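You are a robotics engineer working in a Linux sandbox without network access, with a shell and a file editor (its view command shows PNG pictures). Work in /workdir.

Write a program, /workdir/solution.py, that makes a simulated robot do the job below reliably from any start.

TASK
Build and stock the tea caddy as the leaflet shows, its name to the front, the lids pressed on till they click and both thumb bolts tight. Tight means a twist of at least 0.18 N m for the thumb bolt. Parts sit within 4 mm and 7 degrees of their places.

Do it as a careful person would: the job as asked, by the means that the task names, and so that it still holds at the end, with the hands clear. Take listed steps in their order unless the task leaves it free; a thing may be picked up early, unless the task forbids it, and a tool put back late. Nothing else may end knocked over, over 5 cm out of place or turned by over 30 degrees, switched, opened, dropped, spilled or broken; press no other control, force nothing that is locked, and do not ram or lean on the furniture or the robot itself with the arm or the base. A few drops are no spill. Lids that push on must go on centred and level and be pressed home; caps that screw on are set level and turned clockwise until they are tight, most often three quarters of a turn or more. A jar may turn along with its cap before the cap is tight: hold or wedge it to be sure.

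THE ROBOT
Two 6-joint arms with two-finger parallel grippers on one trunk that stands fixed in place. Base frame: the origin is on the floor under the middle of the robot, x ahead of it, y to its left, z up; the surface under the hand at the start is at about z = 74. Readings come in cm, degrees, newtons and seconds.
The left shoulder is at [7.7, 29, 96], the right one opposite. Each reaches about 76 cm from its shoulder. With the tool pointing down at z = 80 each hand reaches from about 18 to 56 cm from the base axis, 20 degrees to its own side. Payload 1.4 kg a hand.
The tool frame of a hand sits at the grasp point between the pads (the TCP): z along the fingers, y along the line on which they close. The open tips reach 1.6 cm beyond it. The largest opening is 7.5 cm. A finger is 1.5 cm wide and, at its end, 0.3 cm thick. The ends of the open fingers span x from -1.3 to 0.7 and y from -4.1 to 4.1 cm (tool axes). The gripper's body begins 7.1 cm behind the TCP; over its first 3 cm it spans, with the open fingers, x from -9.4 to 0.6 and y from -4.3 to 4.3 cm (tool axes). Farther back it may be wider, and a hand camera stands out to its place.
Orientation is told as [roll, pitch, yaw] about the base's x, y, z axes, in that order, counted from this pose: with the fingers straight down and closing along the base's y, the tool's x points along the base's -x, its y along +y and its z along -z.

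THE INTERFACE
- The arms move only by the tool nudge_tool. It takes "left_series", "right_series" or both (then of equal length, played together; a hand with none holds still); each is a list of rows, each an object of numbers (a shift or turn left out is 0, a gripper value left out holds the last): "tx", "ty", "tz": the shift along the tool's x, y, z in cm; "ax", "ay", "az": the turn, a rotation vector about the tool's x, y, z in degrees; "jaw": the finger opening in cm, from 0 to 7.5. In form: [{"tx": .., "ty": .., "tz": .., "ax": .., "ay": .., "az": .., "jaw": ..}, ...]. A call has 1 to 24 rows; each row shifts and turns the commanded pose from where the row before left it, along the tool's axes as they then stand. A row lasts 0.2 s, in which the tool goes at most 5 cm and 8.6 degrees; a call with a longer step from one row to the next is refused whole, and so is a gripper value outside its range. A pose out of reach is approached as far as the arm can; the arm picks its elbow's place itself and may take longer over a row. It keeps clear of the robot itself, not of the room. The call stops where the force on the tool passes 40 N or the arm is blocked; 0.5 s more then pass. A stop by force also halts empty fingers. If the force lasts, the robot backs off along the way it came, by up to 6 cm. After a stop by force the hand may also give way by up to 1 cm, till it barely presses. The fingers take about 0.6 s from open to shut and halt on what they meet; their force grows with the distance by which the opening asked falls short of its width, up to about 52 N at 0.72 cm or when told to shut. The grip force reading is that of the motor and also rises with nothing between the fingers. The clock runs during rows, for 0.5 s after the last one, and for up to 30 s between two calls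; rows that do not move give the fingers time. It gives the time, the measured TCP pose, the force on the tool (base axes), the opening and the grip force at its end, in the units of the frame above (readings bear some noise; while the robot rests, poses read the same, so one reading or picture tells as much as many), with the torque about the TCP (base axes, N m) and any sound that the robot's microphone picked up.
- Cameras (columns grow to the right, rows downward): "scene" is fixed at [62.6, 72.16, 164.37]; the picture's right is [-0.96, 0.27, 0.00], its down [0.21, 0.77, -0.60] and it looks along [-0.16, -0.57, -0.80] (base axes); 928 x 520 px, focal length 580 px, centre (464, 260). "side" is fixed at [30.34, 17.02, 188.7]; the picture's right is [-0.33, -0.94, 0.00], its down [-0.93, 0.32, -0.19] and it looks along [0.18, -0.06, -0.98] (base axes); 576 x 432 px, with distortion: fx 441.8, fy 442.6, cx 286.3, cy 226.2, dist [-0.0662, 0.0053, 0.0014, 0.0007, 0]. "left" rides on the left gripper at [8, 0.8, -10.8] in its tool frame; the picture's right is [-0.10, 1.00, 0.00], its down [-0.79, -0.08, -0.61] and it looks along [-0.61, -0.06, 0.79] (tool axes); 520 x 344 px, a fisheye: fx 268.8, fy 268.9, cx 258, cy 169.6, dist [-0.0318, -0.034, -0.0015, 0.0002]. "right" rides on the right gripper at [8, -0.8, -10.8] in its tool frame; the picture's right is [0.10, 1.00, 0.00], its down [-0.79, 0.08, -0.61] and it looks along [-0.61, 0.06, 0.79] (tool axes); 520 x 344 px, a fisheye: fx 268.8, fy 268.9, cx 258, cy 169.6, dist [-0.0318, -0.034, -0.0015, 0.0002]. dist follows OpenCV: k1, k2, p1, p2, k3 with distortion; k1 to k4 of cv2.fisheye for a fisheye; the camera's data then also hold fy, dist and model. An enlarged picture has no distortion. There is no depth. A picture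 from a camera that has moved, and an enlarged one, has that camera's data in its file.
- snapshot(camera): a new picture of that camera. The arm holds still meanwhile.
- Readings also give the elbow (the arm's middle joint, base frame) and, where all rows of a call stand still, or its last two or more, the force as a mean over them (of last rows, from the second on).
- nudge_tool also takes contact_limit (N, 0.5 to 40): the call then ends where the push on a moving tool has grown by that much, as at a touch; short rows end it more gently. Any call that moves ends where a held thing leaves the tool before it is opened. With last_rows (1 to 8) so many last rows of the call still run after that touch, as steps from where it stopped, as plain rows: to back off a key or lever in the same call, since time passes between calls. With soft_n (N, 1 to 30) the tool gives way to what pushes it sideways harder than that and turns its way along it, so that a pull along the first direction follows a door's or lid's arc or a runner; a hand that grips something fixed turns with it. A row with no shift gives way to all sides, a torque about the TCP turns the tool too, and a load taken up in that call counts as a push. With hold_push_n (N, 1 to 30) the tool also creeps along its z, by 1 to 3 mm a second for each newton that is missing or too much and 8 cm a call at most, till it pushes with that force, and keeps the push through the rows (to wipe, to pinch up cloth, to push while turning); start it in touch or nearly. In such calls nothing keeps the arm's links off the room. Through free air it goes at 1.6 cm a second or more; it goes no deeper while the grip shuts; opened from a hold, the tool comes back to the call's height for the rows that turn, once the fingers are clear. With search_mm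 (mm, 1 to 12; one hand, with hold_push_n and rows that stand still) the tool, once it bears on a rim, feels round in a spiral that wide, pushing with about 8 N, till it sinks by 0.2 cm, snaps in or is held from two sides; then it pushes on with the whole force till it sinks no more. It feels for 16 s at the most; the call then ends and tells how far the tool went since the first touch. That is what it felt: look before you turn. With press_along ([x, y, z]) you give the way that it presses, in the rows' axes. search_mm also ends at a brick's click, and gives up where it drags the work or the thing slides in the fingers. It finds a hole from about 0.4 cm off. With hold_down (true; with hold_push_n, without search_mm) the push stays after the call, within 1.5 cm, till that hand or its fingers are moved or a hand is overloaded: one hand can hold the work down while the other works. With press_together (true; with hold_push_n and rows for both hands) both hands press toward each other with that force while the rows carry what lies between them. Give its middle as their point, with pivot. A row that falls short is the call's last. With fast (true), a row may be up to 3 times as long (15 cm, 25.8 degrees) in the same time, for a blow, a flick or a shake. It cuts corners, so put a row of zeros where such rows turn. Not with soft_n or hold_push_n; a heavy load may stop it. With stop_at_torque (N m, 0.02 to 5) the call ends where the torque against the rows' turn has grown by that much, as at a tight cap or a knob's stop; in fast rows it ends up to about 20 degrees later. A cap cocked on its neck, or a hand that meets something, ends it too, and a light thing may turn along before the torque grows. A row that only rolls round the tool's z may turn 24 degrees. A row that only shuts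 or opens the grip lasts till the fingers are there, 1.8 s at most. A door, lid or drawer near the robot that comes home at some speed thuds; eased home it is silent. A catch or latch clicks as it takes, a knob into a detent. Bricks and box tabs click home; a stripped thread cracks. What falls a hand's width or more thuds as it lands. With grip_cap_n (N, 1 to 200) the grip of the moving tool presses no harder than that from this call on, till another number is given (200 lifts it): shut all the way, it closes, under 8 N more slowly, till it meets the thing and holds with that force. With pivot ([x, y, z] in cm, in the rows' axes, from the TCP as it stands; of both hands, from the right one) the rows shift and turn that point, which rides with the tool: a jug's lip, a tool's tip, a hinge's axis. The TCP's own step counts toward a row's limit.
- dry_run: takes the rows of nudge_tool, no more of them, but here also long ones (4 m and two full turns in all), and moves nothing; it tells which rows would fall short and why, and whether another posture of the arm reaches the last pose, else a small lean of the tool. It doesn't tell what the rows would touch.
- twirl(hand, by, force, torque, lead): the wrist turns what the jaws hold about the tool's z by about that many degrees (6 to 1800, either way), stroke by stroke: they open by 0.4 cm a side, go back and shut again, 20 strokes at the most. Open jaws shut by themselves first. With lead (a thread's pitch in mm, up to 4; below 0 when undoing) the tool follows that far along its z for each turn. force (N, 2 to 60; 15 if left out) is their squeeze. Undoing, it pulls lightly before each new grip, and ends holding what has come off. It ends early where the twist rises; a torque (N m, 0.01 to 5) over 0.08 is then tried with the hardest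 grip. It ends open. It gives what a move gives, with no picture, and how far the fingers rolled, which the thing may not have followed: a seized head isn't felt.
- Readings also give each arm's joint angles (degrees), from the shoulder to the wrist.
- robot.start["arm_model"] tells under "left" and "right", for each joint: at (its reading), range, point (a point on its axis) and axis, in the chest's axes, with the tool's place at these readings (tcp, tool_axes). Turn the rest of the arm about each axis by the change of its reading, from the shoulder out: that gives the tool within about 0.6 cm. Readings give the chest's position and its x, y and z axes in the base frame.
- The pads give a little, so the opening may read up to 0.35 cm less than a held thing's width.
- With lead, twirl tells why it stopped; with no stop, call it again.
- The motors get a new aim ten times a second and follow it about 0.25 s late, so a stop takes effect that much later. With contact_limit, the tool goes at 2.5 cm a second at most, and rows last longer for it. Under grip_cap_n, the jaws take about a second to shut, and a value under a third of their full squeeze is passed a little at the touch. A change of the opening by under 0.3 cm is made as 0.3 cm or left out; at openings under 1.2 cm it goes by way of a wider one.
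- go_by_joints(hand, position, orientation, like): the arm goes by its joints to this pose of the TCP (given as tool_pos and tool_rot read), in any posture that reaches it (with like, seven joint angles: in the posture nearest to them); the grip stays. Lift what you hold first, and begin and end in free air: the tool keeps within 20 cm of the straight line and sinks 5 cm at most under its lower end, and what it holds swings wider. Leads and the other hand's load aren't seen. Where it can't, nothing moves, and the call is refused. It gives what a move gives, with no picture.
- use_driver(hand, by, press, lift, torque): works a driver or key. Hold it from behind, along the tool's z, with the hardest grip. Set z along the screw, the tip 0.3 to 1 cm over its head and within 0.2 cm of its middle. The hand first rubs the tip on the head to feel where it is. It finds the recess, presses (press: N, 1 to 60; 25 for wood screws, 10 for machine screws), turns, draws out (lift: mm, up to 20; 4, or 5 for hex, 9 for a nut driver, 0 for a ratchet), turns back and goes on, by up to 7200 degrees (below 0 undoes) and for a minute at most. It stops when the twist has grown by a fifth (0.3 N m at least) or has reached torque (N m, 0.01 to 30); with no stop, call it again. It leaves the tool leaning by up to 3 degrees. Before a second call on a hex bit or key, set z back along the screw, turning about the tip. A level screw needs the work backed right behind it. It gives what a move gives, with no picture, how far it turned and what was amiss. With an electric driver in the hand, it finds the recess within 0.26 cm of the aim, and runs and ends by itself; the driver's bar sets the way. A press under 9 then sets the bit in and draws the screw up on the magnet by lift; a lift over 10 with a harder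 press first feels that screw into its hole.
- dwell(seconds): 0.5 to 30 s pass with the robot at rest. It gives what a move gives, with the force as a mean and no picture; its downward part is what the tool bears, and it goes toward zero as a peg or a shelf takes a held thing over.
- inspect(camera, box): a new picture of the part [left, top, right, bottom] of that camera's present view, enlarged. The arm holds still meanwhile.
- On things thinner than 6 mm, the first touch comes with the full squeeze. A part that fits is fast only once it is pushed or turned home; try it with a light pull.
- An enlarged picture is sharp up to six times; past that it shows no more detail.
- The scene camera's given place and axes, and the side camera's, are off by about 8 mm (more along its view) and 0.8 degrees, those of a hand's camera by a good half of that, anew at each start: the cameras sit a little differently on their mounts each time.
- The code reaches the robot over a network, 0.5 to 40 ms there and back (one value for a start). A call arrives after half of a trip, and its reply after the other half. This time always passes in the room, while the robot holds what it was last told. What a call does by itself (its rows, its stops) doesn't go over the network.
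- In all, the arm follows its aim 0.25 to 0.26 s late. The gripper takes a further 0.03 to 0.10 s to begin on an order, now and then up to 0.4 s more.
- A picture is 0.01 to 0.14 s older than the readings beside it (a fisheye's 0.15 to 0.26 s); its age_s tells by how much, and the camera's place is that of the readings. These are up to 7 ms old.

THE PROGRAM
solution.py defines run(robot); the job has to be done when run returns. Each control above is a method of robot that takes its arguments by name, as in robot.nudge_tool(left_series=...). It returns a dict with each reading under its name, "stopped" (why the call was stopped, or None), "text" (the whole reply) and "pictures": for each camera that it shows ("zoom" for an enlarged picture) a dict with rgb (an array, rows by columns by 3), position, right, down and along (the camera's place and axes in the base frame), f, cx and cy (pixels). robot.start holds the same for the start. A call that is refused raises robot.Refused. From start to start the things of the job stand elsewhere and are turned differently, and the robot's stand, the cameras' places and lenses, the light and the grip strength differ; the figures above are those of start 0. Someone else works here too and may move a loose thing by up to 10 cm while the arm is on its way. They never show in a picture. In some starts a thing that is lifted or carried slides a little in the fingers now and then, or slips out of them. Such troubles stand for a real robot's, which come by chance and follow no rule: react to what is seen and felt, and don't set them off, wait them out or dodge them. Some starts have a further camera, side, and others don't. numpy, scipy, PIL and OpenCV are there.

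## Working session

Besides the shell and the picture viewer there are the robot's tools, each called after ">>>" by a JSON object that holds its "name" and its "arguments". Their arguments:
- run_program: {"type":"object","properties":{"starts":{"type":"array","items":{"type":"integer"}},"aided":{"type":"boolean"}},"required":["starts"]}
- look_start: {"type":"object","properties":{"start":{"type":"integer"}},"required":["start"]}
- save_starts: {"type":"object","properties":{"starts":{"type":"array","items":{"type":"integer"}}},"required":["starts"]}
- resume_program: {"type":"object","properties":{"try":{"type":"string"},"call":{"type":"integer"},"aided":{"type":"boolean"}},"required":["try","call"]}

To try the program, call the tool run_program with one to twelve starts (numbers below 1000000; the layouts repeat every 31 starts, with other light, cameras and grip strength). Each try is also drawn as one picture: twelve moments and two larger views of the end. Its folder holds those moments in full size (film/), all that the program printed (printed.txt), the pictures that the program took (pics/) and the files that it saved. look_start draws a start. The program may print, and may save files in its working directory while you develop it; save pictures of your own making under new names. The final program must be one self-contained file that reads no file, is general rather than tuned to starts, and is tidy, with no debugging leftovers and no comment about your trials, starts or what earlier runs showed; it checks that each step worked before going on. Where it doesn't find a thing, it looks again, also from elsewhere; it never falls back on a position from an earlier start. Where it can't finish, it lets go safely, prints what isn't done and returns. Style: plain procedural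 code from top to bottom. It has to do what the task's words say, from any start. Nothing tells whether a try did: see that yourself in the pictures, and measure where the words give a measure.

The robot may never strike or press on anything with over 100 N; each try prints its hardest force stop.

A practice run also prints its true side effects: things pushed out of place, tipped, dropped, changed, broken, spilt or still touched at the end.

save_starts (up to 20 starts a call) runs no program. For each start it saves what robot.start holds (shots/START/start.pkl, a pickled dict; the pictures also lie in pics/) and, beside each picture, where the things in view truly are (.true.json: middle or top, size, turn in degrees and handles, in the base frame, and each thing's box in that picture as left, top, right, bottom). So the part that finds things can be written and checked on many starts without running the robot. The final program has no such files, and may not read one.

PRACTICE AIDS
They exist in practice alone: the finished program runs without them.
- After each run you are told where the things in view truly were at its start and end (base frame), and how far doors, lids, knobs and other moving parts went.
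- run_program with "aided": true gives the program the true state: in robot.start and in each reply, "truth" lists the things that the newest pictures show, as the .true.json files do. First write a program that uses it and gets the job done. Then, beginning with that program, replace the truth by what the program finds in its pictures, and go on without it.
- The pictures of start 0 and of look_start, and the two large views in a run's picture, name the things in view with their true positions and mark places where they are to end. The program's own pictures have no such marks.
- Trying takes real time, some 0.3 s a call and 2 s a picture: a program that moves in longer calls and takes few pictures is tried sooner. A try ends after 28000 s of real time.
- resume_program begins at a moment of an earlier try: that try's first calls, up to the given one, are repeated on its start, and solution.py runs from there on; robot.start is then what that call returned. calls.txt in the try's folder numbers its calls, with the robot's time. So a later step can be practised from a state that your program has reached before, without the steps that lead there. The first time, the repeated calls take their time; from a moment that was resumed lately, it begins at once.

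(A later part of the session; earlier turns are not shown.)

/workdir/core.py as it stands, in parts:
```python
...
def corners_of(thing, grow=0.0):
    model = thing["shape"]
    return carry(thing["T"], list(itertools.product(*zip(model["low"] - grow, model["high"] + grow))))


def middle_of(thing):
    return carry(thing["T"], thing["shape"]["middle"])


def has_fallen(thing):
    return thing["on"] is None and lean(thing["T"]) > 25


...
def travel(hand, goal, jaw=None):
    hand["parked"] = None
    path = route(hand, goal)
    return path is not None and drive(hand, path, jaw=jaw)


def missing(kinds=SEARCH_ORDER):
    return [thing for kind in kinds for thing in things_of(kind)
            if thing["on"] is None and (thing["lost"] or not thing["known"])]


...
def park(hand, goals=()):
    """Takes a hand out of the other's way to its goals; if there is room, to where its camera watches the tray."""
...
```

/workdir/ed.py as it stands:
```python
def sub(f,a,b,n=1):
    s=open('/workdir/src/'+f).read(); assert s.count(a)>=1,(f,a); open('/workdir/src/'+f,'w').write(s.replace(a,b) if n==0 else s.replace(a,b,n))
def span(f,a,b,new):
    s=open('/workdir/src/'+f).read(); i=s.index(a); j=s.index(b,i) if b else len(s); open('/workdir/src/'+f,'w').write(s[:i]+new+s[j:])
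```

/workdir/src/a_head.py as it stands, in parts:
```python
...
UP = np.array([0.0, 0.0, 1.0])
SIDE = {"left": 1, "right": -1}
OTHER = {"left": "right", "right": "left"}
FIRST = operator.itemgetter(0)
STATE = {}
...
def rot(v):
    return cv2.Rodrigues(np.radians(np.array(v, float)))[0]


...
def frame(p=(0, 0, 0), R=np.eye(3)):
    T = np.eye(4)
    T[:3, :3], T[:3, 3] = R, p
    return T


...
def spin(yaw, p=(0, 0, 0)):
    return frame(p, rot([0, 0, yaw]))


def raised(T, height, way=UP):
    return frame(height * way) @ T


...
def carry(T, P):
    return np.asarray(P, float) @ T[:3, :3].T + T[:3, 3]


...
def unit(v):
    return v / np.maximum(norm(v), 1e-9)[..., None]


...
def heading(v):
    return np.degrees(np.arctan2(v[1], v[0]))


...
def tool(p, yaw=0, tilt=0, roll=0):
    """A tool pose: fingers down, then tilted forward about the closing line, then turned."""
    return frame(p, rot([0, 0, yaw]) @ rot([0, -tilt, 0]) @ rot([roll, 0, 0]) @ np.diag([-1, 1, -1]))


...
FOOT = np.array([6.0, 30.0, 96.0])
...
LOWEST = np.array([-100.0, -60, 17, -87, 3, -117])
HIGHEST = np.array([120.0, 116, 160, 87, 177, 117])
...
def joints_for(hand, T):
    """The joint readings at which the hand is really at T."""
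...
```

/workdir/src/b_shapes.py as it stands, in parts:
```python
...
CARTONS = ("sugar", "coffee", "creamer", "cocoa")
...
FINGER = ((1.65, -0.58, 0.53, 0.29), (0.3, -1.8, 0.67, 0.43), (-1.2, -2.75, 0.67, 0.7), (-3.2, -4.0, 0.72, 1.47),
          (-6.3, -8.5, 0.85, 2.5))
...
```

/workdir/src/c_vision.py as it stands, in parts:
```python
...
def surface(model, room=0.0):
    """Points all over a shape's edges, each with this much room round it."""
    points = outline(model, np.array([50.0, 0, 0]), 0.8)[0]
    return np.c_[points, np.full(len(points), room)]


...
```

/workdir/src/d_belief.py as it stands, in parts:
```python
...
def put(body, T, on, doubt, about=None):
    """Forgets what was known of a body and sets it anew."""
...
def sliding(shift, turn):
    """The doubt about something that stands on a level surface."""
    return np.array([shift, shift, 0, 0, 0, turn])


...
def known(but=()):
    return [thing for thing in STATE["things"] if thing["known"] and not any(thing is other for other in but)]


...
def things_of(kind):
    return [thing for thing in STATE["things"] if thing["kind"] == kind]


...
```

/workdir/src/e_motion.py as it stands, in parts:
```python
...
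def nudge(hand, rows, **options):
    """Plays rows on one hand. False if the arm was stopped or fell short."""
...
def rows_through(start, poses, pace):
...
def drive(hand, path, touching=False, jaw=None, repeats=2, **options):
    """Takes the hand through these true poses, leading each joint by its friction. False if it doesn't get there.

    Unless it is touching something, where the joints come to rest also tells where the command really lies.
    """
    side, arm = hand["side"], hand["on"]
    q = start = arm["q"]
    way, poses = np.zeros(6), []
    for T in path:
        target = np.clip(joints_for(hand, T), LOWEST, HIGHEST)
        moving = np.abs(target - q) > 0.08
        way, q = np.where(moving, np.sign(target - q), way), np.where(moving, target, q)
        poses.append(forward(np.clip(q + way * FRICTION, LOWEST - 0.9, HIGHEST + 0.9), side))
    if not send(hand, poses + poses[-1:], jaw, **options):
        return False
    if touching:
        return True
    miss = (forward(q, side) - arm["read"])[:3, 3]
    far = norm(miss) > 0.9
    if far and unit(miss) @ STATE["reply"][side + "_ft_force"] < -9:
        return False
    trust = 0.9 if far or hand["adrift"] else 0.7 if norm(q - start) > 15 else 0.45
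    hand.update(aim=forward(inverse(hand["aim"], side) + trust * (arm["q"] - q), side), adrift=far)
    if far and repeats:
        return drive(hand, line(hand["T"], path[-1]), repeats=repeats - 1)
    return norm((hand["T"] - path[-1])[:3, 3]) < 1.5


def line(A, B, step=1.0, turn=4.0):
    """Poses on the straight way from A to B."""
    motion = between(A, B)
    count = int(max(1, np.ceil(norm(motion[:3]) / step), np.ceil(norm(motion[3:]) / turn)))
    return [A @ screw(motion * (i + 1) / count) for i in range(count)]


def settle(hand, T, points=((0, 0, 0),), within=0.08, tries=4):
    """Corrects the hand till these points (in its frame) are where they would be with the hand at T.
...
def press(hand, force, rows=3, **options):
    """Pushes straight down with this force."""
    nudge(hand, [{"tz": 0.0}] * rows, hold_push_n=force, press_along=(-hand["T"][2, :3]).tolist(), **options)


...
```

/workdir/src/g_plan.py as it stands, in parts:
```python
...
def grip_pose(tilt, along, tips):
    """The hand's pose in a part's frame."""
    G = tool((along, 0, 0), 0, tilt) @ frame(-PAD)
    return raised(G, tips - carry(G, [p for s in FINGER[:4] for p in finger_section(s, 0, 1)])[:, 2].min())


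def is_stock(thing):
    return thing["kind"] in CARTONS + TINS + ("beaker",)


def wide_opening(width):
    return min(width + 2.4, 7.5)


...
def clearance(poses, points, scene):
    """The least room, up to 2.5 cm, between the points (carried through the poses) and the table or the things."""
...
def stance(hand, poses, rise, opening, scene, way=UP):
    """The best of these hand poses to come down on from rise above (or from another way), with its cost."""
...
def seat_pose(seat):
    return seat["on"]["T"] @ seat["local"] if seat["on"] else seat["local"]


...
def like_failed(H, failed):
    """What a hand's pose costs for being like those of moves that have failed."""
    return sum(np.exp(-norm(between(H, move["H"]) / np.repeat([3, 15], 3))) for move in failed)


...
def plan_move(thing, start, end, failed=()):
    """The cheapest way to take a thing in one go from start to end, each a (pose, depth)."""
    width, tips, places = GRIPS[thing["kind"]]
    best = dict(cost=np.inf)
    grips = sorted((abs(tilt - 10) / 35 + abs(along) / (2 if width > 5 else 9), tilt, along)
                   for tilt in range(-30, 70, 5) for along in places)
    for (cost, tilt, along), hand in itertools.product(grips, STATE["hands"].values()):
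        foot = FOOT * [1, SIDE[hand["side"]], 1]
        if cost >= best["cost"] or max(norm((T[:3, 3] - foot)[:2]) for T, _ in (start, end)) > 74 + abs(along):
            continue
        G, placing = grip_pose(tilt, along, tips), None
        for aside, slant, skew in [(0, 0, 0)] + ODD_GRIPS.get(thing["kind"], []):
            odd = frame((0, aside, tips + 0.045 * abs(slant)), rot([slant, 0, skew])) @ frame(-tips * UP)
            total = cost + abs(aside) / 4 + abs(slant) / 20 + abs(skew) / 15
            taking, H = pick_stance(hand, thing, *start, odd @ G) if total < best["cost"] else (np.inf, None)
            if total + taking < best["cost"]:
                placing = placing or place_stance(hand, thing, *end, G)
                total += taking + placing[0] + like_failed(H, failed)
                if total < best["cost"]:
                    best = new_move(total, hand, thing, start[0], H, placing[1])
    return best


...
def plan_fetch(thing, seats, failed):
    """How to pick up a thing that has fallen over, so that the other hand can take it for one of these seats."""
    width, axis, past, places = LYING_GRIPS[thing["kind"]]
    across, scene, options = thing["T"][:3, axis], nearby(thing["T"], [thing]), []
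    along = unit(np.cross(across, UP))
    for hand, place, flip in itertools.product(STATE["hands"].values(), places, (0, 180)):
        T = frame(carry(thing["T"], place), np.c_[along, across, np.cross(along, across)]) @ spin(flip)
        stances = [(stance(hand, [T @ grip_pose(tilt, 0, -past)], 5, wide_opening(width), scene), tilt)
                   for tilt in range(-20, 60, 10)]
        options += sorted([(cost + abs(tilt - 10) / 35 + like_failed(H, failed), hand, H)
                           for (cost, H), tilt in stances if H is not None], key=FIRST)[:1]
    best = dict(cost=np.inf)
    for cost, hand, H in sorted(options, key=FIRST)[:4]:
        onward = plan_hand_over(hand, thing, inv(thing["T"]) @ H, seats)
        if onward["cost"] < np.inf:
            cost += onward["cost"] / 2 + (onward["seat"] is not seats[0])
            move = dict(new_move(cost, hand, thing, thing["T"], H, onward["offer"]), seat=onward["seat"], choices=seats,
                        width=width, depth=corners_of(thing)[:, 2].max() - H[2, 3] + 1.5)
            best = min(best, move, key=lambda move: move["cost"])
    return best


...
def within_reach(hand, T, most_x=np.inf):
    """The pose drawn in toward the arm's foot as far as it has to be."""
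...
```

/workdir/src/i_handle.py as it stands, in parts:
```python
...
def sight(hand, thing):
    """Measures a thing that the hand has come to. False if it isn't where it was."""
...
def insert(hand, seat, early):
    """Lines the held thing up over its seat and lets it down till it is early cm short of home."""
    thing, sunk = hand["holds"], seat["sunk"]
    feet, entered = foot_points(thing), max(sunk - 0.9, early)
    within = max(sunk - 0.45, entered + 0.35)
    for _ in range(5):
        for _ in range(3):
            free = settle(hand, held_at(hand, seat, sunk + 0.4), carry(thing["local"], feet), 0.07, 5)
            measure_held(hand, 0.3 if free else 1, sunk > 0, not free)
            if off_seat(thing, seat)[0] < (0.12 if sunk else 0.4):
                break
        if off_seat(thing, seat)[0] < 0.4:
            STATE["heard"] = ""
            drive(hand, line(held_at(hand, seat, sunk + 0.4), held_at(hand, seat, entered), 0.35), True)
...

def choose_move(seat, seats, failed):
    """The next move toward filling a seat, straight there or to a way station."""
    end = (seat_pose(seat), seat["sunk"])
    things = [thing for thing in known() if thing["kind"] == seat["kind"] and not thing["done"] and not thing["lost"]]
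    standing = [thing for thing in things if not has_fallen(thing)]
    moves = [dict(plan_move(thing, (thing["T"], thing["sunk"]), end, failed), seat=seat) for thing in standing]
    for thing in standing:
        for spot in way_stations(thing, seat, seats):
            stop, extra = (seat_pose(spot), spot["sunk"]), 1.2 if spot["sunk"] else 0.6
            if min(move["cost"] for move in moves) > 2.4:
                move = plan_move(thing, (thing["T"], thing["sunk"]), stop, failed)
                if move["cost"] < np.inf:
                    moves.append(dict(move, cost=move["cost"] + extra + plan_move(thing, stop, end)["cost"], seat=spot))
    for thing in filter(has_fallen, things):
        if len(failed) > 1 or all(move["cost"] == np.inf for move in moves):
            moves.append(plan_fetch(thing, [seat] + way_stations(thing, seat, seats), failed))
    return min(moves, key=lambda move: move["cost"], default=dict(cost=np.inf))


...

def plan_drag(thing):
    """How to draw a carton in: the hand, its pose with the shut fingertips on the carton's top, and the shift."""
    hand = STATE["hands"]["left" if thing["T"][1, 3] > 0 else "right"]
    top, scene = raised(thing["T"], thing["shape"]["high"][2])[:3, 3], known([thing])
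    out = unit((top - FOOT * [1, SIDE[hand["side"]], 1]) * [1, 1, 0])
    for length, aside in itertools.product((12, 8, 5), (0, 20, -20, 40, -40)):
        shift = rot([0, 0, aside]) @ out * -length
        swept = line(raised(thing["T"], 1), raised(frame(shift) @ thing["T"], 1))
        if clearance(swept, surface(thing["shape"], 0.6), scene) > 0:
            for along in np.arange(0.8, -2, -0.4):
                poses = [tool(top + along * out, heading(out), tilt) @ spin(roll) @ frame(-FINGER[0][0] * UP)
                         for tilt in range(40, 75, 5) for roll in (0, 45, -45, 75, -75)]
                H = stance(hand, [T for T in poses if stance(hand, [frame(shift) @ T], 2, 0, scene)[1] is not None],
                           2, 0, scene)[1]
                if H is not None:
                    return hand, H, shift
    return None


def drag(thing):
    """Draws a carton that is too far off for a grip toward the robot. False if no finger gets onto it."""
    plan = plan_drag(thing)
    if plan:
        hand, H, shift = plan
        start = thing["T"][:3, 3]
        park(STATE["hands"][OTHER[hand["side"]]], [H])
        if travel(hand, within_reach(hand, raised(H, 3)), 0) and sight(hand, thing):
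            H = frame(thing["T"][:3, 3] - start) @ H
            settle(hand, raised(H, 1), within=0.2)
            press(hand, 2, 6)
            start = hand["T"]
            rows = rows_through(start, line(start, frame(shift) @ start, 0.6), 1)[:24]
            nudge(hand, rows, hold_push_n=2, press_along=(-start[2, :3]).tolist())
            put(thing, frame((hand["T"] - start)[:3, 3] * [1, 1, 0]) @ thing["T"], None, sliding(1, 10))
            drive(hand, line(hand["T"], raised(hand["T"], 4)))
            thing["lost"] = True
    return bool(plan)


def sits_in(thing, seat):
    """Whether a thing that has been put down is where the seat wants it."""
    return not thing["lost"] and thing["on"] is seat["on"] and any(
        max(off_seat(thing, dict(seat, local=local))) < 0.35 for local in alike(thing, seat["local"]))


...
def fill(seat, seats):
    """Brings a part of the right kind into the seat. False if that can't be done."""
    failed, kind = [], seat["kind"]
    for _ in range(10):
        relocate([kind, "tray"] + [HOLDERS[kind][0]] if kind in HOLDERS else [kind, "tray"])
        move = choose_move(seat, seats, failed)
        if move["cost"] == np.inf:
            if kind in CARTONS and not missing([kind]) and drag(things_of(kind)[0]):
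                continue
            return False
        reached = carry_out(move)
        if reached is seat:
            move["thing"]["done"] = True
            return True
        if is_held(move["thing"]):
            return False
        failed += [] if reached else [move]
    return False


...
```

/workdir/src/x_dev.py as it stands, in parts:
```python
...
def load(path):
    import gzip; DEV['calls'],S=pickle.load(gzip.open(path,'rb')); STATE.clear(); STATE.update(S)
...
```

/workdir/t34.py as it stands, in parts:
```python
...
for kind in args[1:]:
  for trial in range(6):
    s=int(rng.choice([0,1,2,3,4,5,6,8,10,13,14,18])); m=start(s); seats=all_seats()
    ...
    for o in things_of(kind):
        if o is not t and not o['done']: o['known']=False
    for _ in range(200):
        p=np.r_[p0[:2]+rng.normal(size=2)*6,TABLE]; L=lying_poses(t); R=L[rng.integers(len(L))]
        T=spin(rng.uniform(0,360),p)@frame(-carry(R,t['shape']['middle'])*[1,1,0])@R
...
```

```bash
cd /workdir; ls shots | tr '\n' ' '; python3 - <<'EOF'
import json,glob,numpy as np
for s in range(20):
    T={}
    for f in glob.glob(f'shots/{s}/pics/*.true.json')+glob.glob(f'shots/{s}/*.true.json'):
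        d=json.load(open(f)); d=d.get('things',d) if isinstance(d,dict) else d
        for t in d: T[t['name']+str(np.round(t['centre']))]=t
    r=sorted(((min(np.hypot(t['centre'][0]-6,t['centre'][1]-y) for y in(-30,30)),t['name'],t['centre'][:2],t['yaw']) for t in T.values()),reverse=True)
    print(s,[(round(a,1),b,c,y) for a,b,c,y in r[:3]])
EOF
```

```text
0 1 10 11 12 13 14 15 16 17 18 19 2 3 4 5 6 7 8 9 0 [(np.float64(74.9), 'creamer carton', [80.9, -28.8], -55.0), (np.float64(64.0), 'sugar carton', [69.9, -26.2], -150.0), (np.float64(63.7), 'green tea tin', [69.1, 21.6], 34.0)]
1 [(np.float64(59.7), 'black tea tin', [60.5, 54.4], 46.0), (np.float64(50.9), 'short divider', [48.4, -1.8], -89.0), (np.float64(48.8), 'spoon beaker', [44.3, 60.3], 91.0)]
2 [(np.float64(65.5), 'creamer carton', [71.3, -35.1], 81.0), (np.float64(63.5), 'sugar carton', [69.4, -25.7], -2.0), (np.float64(60.4), 'black tea tin', [66.3, 33.3], -154.0)]
3 [(np.float64(56.4), 'green tea tin', [61.9, 37.6], -10.0), (np.float64(52.6), 'tea caddy', [49.5, -0.4], 84.0), (np.float64(51.9), 'creamer carton', [52.9, -52.2], -55.0)]
4 [(np.float64(54.7), 'short divider', [54.8, -5.2], -100.0), (np.float64(52.3), 'short divider', [54.1, -9.4], -100.0), (np.float64(50.7), 'spoon beaker', [56.6, 32.3], -134.0)]
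5 [(np.float64(54.7), 'camomile tin', [60.7, 29.0], 53.0), (np.float64(49.2), 'handle post', [54.2, -40.0], -96.0), (np.float64(48.9), 'handle post', [54.7, -34.4], -96.0)]
6 [(np.float64(57.6), 'sugar carton', [63.4, -25.2], 140.0), (np.float64(57.5), 'green tea tin', [55.5, 0.7], -69.0), (np.float64(47.2), 'camomile tin', [53.2, 30.5], 77.0)]
7 [(np.float64(52.7), 'black tea tin', [55.8, 12.7], 25.0), (np.float64(48.8), 'short divider', [53.4, -18.4], -81.0), (np.float64(48.7), 'short divider', [54.6, -26.7], -81.0)]
8 [(np.float64(63.3), 'green tea tin', [68.5, 40.0], -113.0), (np.float64(59.2), 'spoon beaker', [64.7, 22.0], -66.0), (np.float64(54.0), 'coffee carton', [57.2, -47.3], 30.0)]
9 [(np.float64(48.3), 'black tea tin', [52.7, 42.5], -12.0), (np.float64(46.6), 'tea caddy', [46.3, 6.6], -95.0), (np.float64(46.1), 'green tea tin', [51.9, 33.9], -3.0)]
10 [(np.float64(64.9), 'black tea tin', [69.3, 44.4], 67.0), (np.float64(59.3), 'short divider', [59.1, -3.7], -93.0), (np.float64(57.2), 'short divider', [58.8, -7.9], -93.0)]
11 [(np.float64(58.4), 'camomile tin', [59.9, 7.4], 0.0), (np.float64(57.9), 'black tea tin', [63.4, 22.6], 8.0), (np.float64(49.4), 'tea caddy', [47.6, 3.3], -93.0)]
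12 [(np.float64(66.0), 'sugar carton', [72.0, -28.0], 73.0), (np.float64(60.3), 'spoon beaker', [65.8, 37.8], -29.0), (np.float64(53.4), 'black tea tin', [55.5, 10.0], 97.0)]
13 [(np.float64(69.5), 'spoon beaker', [73.2, 47.8], -18.0), (np.float64(64.7), 'black tea tin', [70.7, 31.5], 147.0), (np.float64(55.5), 'camomile tin', [60.7, 39.5], 170.0)]
14 [(np.float64(66.6), 'green tea tin', [70.8, 45.5], -159.0), (np.float64(62.2), 'creamer carton', [67.8, -23.1], 19.0), (np.float64(61.6), 'spoon beaker', [60.7, 58.4], 95.0)]
15 [(np.float64(56.9), 'green tea tin', [56.7, 4.2], -86.0), (np.float64(53.6), 'sugar carton', [58.5, -40.6], -41.0), (np.float64(52.2), 'black tea tin', [57.4, 21.0], 131.0)]
16 [(np.float64(64.8), 'coffee carton', [67.6, -50.0], 13.0), (np.float64(60.8), 'spoon beaker', [64.2, 12.4], 97.0), (np.float64(60.0), 'sugar carton', [65.8, -34.4], -101.0)]
17 [(np.float64(54.8), 'creamer carton', [58.5, -45.6], -137.0), (np.float64(51.0), 'black tea tin', [55.7, 18.4], -51.0), (np.float64(45.8), 'spoon beaker', [51.8, 28.3], 101.0)]
18 [(np.float64(65.7), 'green tea tin', [68.6, 49.9], -42.0), (np.float64(62.7), 'sugar carton', [62.0, -1.8], 44.0), (np.float64(56.2), 'black tea tin', [59.5, 12.8], -127.0)]
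19 [(np.float64(59.6), 'creamer carton', [65.2, -23.4], -89.0), (np.float64(58.0), 'green tea tin', [56.7, 58.2], -101.0), (np.float64(55.9), 'black tea tin', [61.7, 25.9], 44.0)]
```

```bash
cd /workdir; cat > tmp/p.py <<'EOF'
from ed import *
sub('e_motion.py','''        target = np.clip(joints_for(hand, T), LOWEST, HIGHEST)
''','''        target = joints_for(hand, T)
        # Where the elbow can't stretch any farther, the hand is to fall short rather than sink.
        target = np.clip(target + max(LOWEST[2] - target[2], 0) * np.array([0, -0.5, 1, -0.5, 0, 0]), LOWEST, HIGHEST)
''')
span('i_handle.py','def plan_drag(','def sits_in(','''def plan_drag(thing):
    """How to draw a thing in a little: the hand, its pose with the shut fingertips on the thing's top, and the shift.

    The stroke is too short to overturn a carton, and goes along its diagonal if it can.
    """
    hand = STATE["hands"]["left" if thing["T"][1, 3] > 0 else "right"]
    top, scene = np.r_[middle_of(thing)[:2], corners_of(thing)[:, 2].max()], known([thing])
    out = unit((top - FOOT * [1, SIDE[hand["side"]], 1]) * [1, 1, 0])
    shifts = [shift for shift in (rot([0, 0, aside]) @ out * -3.2 for aside in (0, 20, -20, 45, -45))
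              if clearance([raised(frame(shift) @ thing["T"], 1)], surface(thing["shape"], 0.6), scene) > 0]
    shifts.sort(key=lambda shift: np.abs(shift @ thing["T"][:3, :3]).max() + shift @ out)
    for along, shift in itertools.product([0] if has_fallen(thing) else np.arange(1.6, -1.5, -0.4), shifts):
        poses = [tool(top + along * out, heading(out) + yaw, tilt) @ spin(roll) @ frame(-FINGER[0][0] * UP)
                 for yaw in (0, -12, 12) for tilt in range(30, 75, 5) for roll in (0, 45, -45, 75, -75)]
        poses = [T for T in poses if stance(hand, [raised(frame(shift) @ T, -0.1)], 2, 0, scene)[1] is not None]
        H = stance(hand, poses, 2, 0, scene)[1]
        if H is not None:
            return hand, H, shift
    return None


def drag(thing):
    """Draws a flat-topped thing that can't be gripped toward the robot. False if no finger gets onto it."""
    plan = thing["shape"]["symmetry"] and (is_stock(thing) or has_fallen(thing)) and plan_drag(thing)
    if plan:
        hand, H, shift = plan
        start = middle_of(thing)
        park(STATE["hands"][OTHER[hand["side"]]], [H])
        if travel(hand, within_reach(hand, raised(H, 3)), 0) and sight(hand, thing):
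            settle(hand, within_reach(hand, raised(frame(middle_of(thing) - start) @ H, 1)), within=0.2)
            press(hand, 2, 6)
            start = hand["T"]
            nudge(hand, rows_through(start, line(start, frame(shift) @ start, 0.3), 1),
                  hold_push_n=2, press_along=(-start[2, :3]).tolist())
            drive(hand, line(hand["T"], raised(hand["T"], 3)))
            put(thing, frame(shift / 2) @ thing["T"], None, sliding(1, 8), frame(middle_of(thing)))
            sight(hand, thing)
    return bool(plan)


''')
sub('i_handle.py','''            if kind in CARTONS and not missing([kind]) and drag(things_of(kind)[0]):
                continue
''','''            if any(drag(thing) for thing in candidates(kind)):
                continue
''')
sub('i_handle.py','''def choose_move(''','''def candidates(kind):
    return [thing for thing in known() if thing["kind"] == kind and not thing["done"] and not thing["lost"]]


def choose_move(''')
sub('i_handle.py','''    end = (seat_pose(seat), seat["sunk"])
    things = [thing for thing in known() if thing["kind"] == seat["kind"] and not thing["done"] and not thing["lost"]]
''','''    end, things = (seat_pose(seat), seat["sunk"]), candidates(seat["kind"])
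''')
span('g_plan.py','    for hand, place, flip in itertools.product(STATE["hands"].values(), places, (0, 180)):','    best = dict(cost=np.inf)\n    for cost, hand, H in sorted','''    for hand, place, flip in itertools.product(STATE["hands"].values(), places, (0, 180)):
        T, stances = frame(carry(thing["T"], place), np.c_[along, across, np.cross(along, across)]), []
        for skew, roll, tilt in itertools.product((0, -15, 15), (0, -20, 20) if is_stock(thing) else (0,),
                                                  range(-20, 60, 10)):
            H = T @ spin(flip + skew) @ frame(R=rot([roll, 0, 0])) @ grip_pose(tilt, 0, -past)
            cost = abs(tilt - 10) / 35 + abs(skew) / 10 + abs(roll) / 25 + like_failed(H, failed)
            stances.append((cost + stance(hand, [H], 5, wide_opening(width), scene)[0], hand, H))
        options += [option for option in [min(stances, key=FIRST)] if option[0] < np.inf]
''')
s=open('mock.py').read()
s=s.replace("-q)<.6)","-q)<.85)")
open('mock.py','w').write(s)
s=open('t34.py').read()
s=s.replace("o['known']=False","o['done']=True").replace("rng.normal(size=2)*6,","rng.normal(size=2)*(3+_/20),").replace("range(6)","range(5)")
open('t34.py','w').write(s)
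EOF
PYTHONPATH=. python3 tmp/p.py; ./build.sh e2.py; export OMP_NUM_THREADS=1
(timeout 560 python3 t34.py 1 "short divider" "black tea" lid > tmp/o1.txt 2>&1 &  timeout 560 python3 t34.py 2 "long divider" beaker bolt > tmp/o2.txt 2>&1; wait); cat tmp/o1.txt tmp/o2.txt
```

```text
short divider 5 [ 38. -22.] head -110 cost 1.7 right True [-0.  6. 75.] lean 16 True 23 3s 9s
short divider 8 [ 72. -31.] head -111 cost inf None False   False 0 0s 0s
short divider 6 [ 58. -24.] head 47 cost 5.1 right True [120. -16. -75.] lean 14 True 40 1s 4s
short divider 10 [ 71. -20.] head -40 cost inf None False   False 0 0s 0s
short divider 6 [ 59. -17.] head -21 cost inf None False   False 0 3s 3s
black tea 5 [35. 25.] head -0 cost 1.5 left True [-60.  72. -25.] lean 27 True 23 2s 5s
black tea 2 [63. 32.] head -36 cost 2.2 left True [-40.  72. -50.] lean 44 True 22 1s 2s
black tea 4 [52. 49.] head 58 cost 2.3 left False [-120.   72.   25.] lean 27 True 38 1s 6s
black tea 0 [53. 33.] head 28 cost 2.2 left False [-120.   72.   25.] lean 27 True 37 1s 5s
black tea 0 [56. 35.] head 115 cost 3.5 left False [100. -60.  25.] lean 14 True 36 5s 19s
lid 14 [31. 39.] head -124 cost 2.9 left True [ 20.  72. -75.] lean 104 True 74 1s 14s
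lid 6 [18. 10.] head 167 cost inf None False   False 0 0s 0s
lid 1 [36. 32.] head -147 cost 2.8 left True [ 20. -60. -50.] lean 61 True 25 0s 3s
Traceback (most recent call last):
  File "/workdir/t34.py", line 20, in <module>
    ok=fill(seats[k],seats) if mv['cost']<np.inf else False
       ~~~~^^^^^^^^^^^^^^^^
  File "<string>", line 1926, in fill
  File "<string>", line 1478, in relocate
  File "<string>", line 1467, in survey
  File "<string>", line 1127, in calibrate_camera
  File "<string>", line 71, in fit
  File "<string>", line 649, in fit
  File "<string>", line 453, in edges
TypeError: 'NoneType' object is not subscriptable
long divider 14 [30. 33.] head 40 cost 1.8 left True [  0.   6. -75.] lean 16 True 25 1s 5s
long divider 3 [65. -7.] head 77 cost inf None False   False 0 2s 2s
long divider 4 [59. 14.] head -104 cost 6.2 left True [  0.  28. -75.] lean 38 True 25 6s 14s
long divider 1 [48.  9.] head 149 cost inf None False   False 0 0s 0s
long divider 2 [26.  0.] head -99 cost 1.3 right True [-0.  6. 75.] lean 16 True 25 4s 10s
beaker 6 [37. 45.] head 104 cost 1.4 left True [-120.   72.   50.] lean 26 True 23 2s 5s
beaker 2 [52. 30.] head -102 cost 1.7 left True [-100.   72.    0.] lean 28 True 23 2s 6s
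beaker 3 [27. 39.] head -75 cost 2.0 left True [-100.   72.   25.] lean 27 True 23 1s 4s
beaker 5 [50. 46.] head 1 cost 1.3 left True [-60.  72. -25.] lean 27 True 23 2s 4s
beaker 2 [47. 24.] head 147 cost 1.7 left True [ 20. -38. -50.] lean 46 True 21 1s 4s
bolt 5 [ 63. -32.] head 83 cost inf None False   False 0 0s 0s
bolt 18 [ 67. -29.] head 122 cost inf None False   False 0 0s 0s
bolt 10 [ 67. -34.] head 46 cost 3.7 right True [ 0. 72. 75.] lean 52 True 25 0s 2s
bolt 1 [ 63. -17.] head -85 cost inf None False   False 0 0s 0s
bolt 10 [ 68. -24.] head 66 cost inf None False   False 0 0s 0s
```

```bash
cd /workdir; ls -t tmp/mock*.txt | head -5; cut -c1-200 tmp/mock14.txt | head -60
```

```text
tmp/mock6.txt
tmp/mock1.txt
tmp/mock14.txt
tmp/mock10.txt
tmp/mock18.txt
0/0 PLAN lid 2.9 left [56. 10.  0.] [ 0.   -0.    0.34] direct 1s
0/0 PLAN lid 2.9 left [56. 10.  0.] [ 0.   -0.    0.34] direct 1s
1/5   drive r 20  True dq [-10.46 -19.23   7.22  15.88 -31.2  -81.21] eq [-0.  0.  0. -0. -0.  0.] e [ 0.08 -0.07  0.01] F [0 0 0] o 7.5
2/8   drive l 14  True dq [ -6.12   0.76  30.01 -21.53   4.68  30.28] eq [-0.   -0.    0.    0.   -0.01 -0.  ] e [-0.05  0.07 -0.02] F [0 0 0] o 7.5
3/10   drive l 5  True dq [  0.14   7.83   4.56 -12.38  -0.03   0.05] eq [-0.06  0.    0.   -0.    0.03 -0.05] e [-0.02  0.04 -0.  ] F [0 0 0] o 7.5
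4/11   drive l 1  True dq [ 0.07  0.72  0.27 -0.99 -0.03  0.06] eq [-0.07  0.   -0.    0.    0.03 -0.06] e [-0.02  0.04 -0.  ] F [0 0 0] o 7.5
5/12   drive l 3  True dq [ 0.07  3.19  0.99 -4.18 -0.03  0.06] eq [-0.07 -0.   -0.    0.    0.03 -0.06] e [-0.02  0.04 -0.  ] F [0 0 0] o 7.5
7/14   drive l 3  True dq [ 0.   -2.86 -0.87  3.73  0.    0.  ] eq [-0. -0. -0.  0. -0. -0.] e [-0.  0. -0.] F [0 0 0] o 5.1
9/20   drive l 25  True dq [ 48.51  -6.3    0.57 -71.51 -32.79 -21.06] eq [ 0. -0.  0.  0.  0.  0.] e [0. 0. 0.] F [0 0 0] o 5.1
10/23   drive r 9  True dq [ 0.1  -0.26  0.22 -0.02  0.06  0.  ] eq [ 0.    0.06 -0.05  0.02 -0.06 -0.  ] e [0.02 0.01 0.01] F [0 0 0] o 7.5
11/26   drive l 12  True dq [ -6.47   6.88 -10.26   5.94 -26.4   -3.85] eq [ 0. -0.  0. -0.  0.  0.] e [ 0. -0.  0.] F [0 0 0] o 5.1
12/28   drive r 9  True dq [ 0.   -0.06  0.05 -0.02  0.06  0.  ] eq [-0.    0.06 -0.05  0.02 -0.06 -0.  ] e [0.02 0.01 0.01] F [0 0 0] o 7.5
14/36   drive l 33  True dq [ 14.1  -12.44   8.7    7.85  41.35 -27.66] eq [ 0.   -0.06  0.   -0.    0.   -0.  ] e [-0.    0.    0.05] F [0 0 0] o 5.1
15/39   drive r 9  True dq [ 0.   -0.06  0.05 -0.02  0.06  0.  ] eq [-0.    0.06 -0.05  0.02 -0.06 -0.  ] e [0.02 0.01 0.01] F [0 0 0] o 7.5
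17/47   drive l 33  True dq [-15.37  14.53 -16.62   7.63 -44.52  40.96] eq [ 0.  0. -0. -0.  0.  0.] e [ 0. -0. -0.] F [0 0 0] o 5.1
19/53   drive l 25  True dq [-38.87  -3.7   16.99  50.01  55.17 -30.99] eq [ 0.  0. -0. -0.  0.  0.] e [0. 0. 0.] F [0 0 0] o 5.1
20/54   drive l 2  True dq [ 0.    3.34  1.13 -4.47  0.    0.  ] eq [-0.  0.  0. -0. -0. -0.] e [-0.  0. -0.] F [0 0 0] o 5.1
21/55   drive l 2 T True dq [ 0.    0.78  0.21 -0.99  0.    0.  ] eq [-0.  0. -0.  0. -0. -0.] e [-0.  0. -0.] F [0 0 0] o 5.1
22/56   drive l 1 T True dq [ 0.    0.79  0.19 -0.99  0.    0.  ] eq [-0. -0. -0.  0. -0. -0.] e [-0.  0. -0.] F [0 0 0] o 5.1
24/58   drive l 4  True dq [-0.   -5.79 -1.9   7.69 -0.   -0.  ] eq [ 0. -0. -0.  0.  0.  0.] e [ 0. -0.  0.] F [0 0 0] o 5.699999999999999
24/58 PLAN lid 2.8 left [11. 10. -0.] [0.   0.   0.34] direct 1s
25/61   drive r 9  True dq [ 0.   -0.06  0.05 -0.02  0.06  0.  ] eq [-0.    0.06 -0.05  0.02 -0.06 -0.  ] e [0.02 0.01 0.01] F [0 0 0] o 7.5
26/63   drive l 10  True dq [-0.   -6.74 -4.15 10.92 -0.   -0.02] eq [ 0.   -0.   -0.    0.    0.    0.02] e [ 0. -0.  0.] F [0 0 0] o 7.5
27/65   drive l 6  True dq [ -0.     7.8    4.64 -12.45  -0.    -0.02] eq [ 0.   -0.    0.    0.    0.    0.02] e [ 0. -0.  0.] F [0 0 0] o 7.5
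28/66   drive l 1  True dq [-0.    0.72  0.27 -1.   -0.   -0.02] eq [ 0.   -0.    0.   -0.    0.    0.02] e [ 0. -0.  0.] F [0 0 0] o 7.5
29/67   drive l 3  True dq [-0.    3.19  0.98 -4.18 -0.   -0.02] eq [ 0.    0.    0.   -0.    0.    0.02] e [ 0. -0.  0.] F [0 0 0] o 7.5
31/69   drive l 3  True dq [-0.   -2.85 -0.86  3.72 -0.   -0.  ] eq [0. 0. 0. 0. 0. 0.] e [ 0. -0.  0.] F [0 0 0] o 5.1
33/76   drive l 25  True dq [ 46.62  -6.45   0.68 -69.7  -25.6   21.54] eq [-0.  0.  0. -0.  0.  0.] e [0. 0. 0.] F [0 0 0] o 5.1
34/78   drive r 9  True dq [ 0.   -0.06  0.05 -0.02  0.06  0.  ] eq [-0.    0.06 -0.05  0.02 -0.06 -0.  ] e [0.02 0.01 0.01] F [0 0 0] o 7.5
35/81   drive l 12  True dq [ -6.48   6.88 -10.26   5.94 -26.4   -3.85] eq [ 0. -0. -0.  0. -0. -0.] e [0. 0. 0.] F [0 0 0] o 5.1
36/84   drive r 9  True dq [ 0.   -0.06  0.05 -0.02  0.06  0.  ] eq [-0.    0.06 -0.05  0.02 -0.06 -0.  ] e [0.02 0.01 0.01] F [0 0 0] o 7.5
38/91   drive l 33  True dq [ 14.1  -12.44   8.7    7.85  41.35 -27.66] eq [-0.   -0.06  0.   -0.   -0.   -0.  ] e [-0.    0.    0.05] F [0 0 0] o 5.1
39/94   drive r 9  True dq [ 0.   -0.06  0.05 -0.02  0.06  0.  ] eq [-0.    0.06 -0.05  0.02 -0.06 -0.  ] e [0.02 0.01 0.01] F [0 0 0] o 7.5
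40/98   drive l 17  True dq [-11.66   8.66 -20.73  30.16 -39.84  -7.65] eq [-0.  0. -0.  0.  0.  0.] e [0. 0. 0.] F [0 0 0] o 5.1
42/104   drive l 25  True dq [-42.59   2.14  21.14  27.49  50.49  17.62] eq [ 0.    0.   -0.06  0.    0.    0.  ] e [0.05 0.01 0.02] F [0 0 0] o 5.1
43/105   drive l 2  True dq [ 0.    3.34  1.19 -4.48  0.    0.  ] eq [-0.  0. -0.  0. -0. -0.] e [-0.  0. -0.] F [0 0 0] o 5.1
44/106   drive l 2 T True dq [ 0.    0.78  0.21 -0.99  0.    0.  ] eq [-0.  0. -0. -0. -0. -0.] e [-0.  0. -0.] F [0 0 0] o 5.1
45/107   drive l 1 T True dq [ 0.    0.79  0.19 -0.99  0.    0.  ] eq [-0.  0. -0. -0. -0. -0.] e [-0.  0. -0.] F [0 0 0] o 5.1
47/110   drive l 4  True dq [-0.   -5.79 -1.9   7.7  -0.   -0.  ] eq [ 0.  0.  0. -0.  0.  0.] e [ 0. -0.  0.] F [0 0 0] o 5.699999999999999
47/110 PLAN lid 3.2 left [ 11. -10.  -0.] [0.  0.  0.4] direct 0s
48/112   drive r 9  True dq [ 0.   -0.06  0.05 -0.02  0.06  0.  ] eq [-0.    0.06 -0.05  0.02 -0.06 -0.  ] e [0.02 0.01 0.01] F [0 0 0] o 7.5
49/115   drive l 12  True dq [  1.13  11.42 -25.08  33.68   2.07   1.1 ] eq [-0.06  0.   -0.    0.   -0.    0.  ] e [-0.01  0.03  0.  ] F [0 0 0] o 7.5
50/117   drive l 6  True dq [ 0.07  6.38  3.48 -9.86 -0.    0.  ] eq [-0.07  0.    0.   -0.    0.   -0.  ] e [-0.01  0.03  0.  ] F [0 0 0] o 7.5
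51/118   drive l 1  True dq [ 0.07  0.58  0.19 -0.76 -0.    0.  ] eq [-0.07  0.   -0.   -0.    0.   -0.  ] e [-0.01  0.03  0.  ] F [0 0 0] o 7.5
52/119   drive l 3  True dq [ 0.07  2.5   0.63 -3.13 -0.    0.  ] eq [-0.07  0.   -0.    0.    0.   -0.  ] e [-0.01  0.03  0.  ] F [0 0 0] o 7.5
54/121   drive l 3  True dq [-0.   -2.25 -0.55  2.8   0.   -0.  ] eq [ 0. -0.  0. -0. -0.  0.] e [ 0. -0. -0.] F [0 0 0] o 5.1
56/128   drive l 27  True dq [ 45.56 -22.93  22.86 -95.42 -27.67  20.44] eq [ 0. -0.  0.  0.  0. -0.] e [0. 0. 0.] F [0 0 0] o 5.1
58/134   drive r 25  True dq [ 34.57  47.96 -36.58 -18.65 -18.76 124.59] eq [-0.  0. -0.  0. -0. -0.] e [-0. -0. -0.] F [0 0 0] o 4.2
59/136   drive r 6  True dq [  5.87  -6.89  12.54 -12.06   1.96   8.48] eq [-0.  0. -0.  0. -0. -0.] e [-0. -0. -0.] F [0 0 0] o 4.2
60/137   drive r 1  True dq [ 0.49 -0.46  0.84 -0.89  0.19  0.68] eq [-0.  0. -0.  0. -0. -0.] e [-0.  0.  0.] F [0 0 0] o 4.2
61/138   drive r 3  True dq [ 2.14 -1.82  3.36 -3.68  0.88  2.9 ] eq [-0.  0.  0. -0.  0. -0.] e [-0.  0.  0.] F [0 0 0] o 4.2
64/142   drive l 8  True dq [ -7.77 -15.39  14.74   1.16  -7.75  -0.86] eq [ 0. -0.  0.  0. -0. -0.] e [0. 0. 0.] F [0 0 0] o 7.5
66/148   drive l 25  True dq [-45.13  -5.43 -43.38 123.68   2.65 -85.5 ] eq [ 0. -0.  0. -0.  0.  0.] e [ 0.  0. -0.] F [0 0 0] o 7.5
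68/154   drive r 26  True dq [ 33.03  38.24 -47.65 -15.6   48.23 -62.88] eq [-0. -0.  0.  0. -0. -0.] e [ 0. -0.  0.] F [0 0 0] o 1.8
69/155   drive r 2  True dq [-0.    0.47  3.18 -3.65 -0.   -0.  ] eq [ 0.  0. -0.  0.  0.  0.] e [-0.  0.  0.] F [0 0 0] o 1.8
70/157   drive r 3 T True dq [-0.    0.48  1.46 -1.94 -0.   -0.  ] eq [ 0.  0. -0.  0.  0.  0.] e [-0.  0.  0.] F [0 0 0] o 1.8
71/158   drive r 1 T True dq [-0.    0.22  0.49 -0.71 -0.   -0.  ] eq [ 0.  0.  0. -0.  0.  0.] e [-0.  0.  0.] F [0 0 0] o 1.8
72/159   press 10 {} [0. 0. 0.] [0, 0, 0]
74/162   drive r 4  True dq [ 0.   -1.14 -4.83  5.97  0.    0.  ] eq [-0. -0.  0. -0. -0. -0.] e [ 0. -0. -0.] F [0 0 0] o 2.4
```

```bash
cd /workdir; ls; wc -l src/*; cat build.sh
```

```text
__pycache__
both.sh
build.sh
bundle.py
core.py
crop.py
dev.py
e1.py
e2.py
e3.py
e4.py
e5.py
e6.py
ed.py
ev.py
evs.py
kin.py
mock.py
models.py
mont.py
pics
recs.py
replay.py
row.py
runs
shots
solution.py
src
start0
t1.py
t10.py
t11.py
t12.py
t13.py
t14.py
t15.py
t16.py
t17.py
t18.py
t19.py
t2.py
t20.py
t21.py
t22.py
t23.py
t24.py
t25.py
t26.py
t27.py
t28.py
t29.py
t3.py
t30.py
t31.py
t32.py
t33.py
t34.py
t4.py
t5.py
t6.py
t7.py
t8.py
t9.py
tmp
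vis.py
   182 src/a_head.py
   139 src/b_shapes.py
   205 src/c_vision.py
   263 src/d_belief.py
   123 src/e_motion.py
   221 src/f_find.py
   283 src/g_plan.py
   133 src/h_look.py
   407 src/i_handle.py
   103 src/j_bolts.py
    88 src/k_tray.py
    37 src/w_run.py
   125 src/x_dev.py
  2309 total
#!/bin/bash
# build.sh [dev file]: joins the parts into solution.py
cd /workdir; cat src/[a-w]_*.py > core.py
if [ -n "$1" ]; then cat core.py src/x_dev.py "$1" > solution.py; else cp core.py solution.py; fi
```

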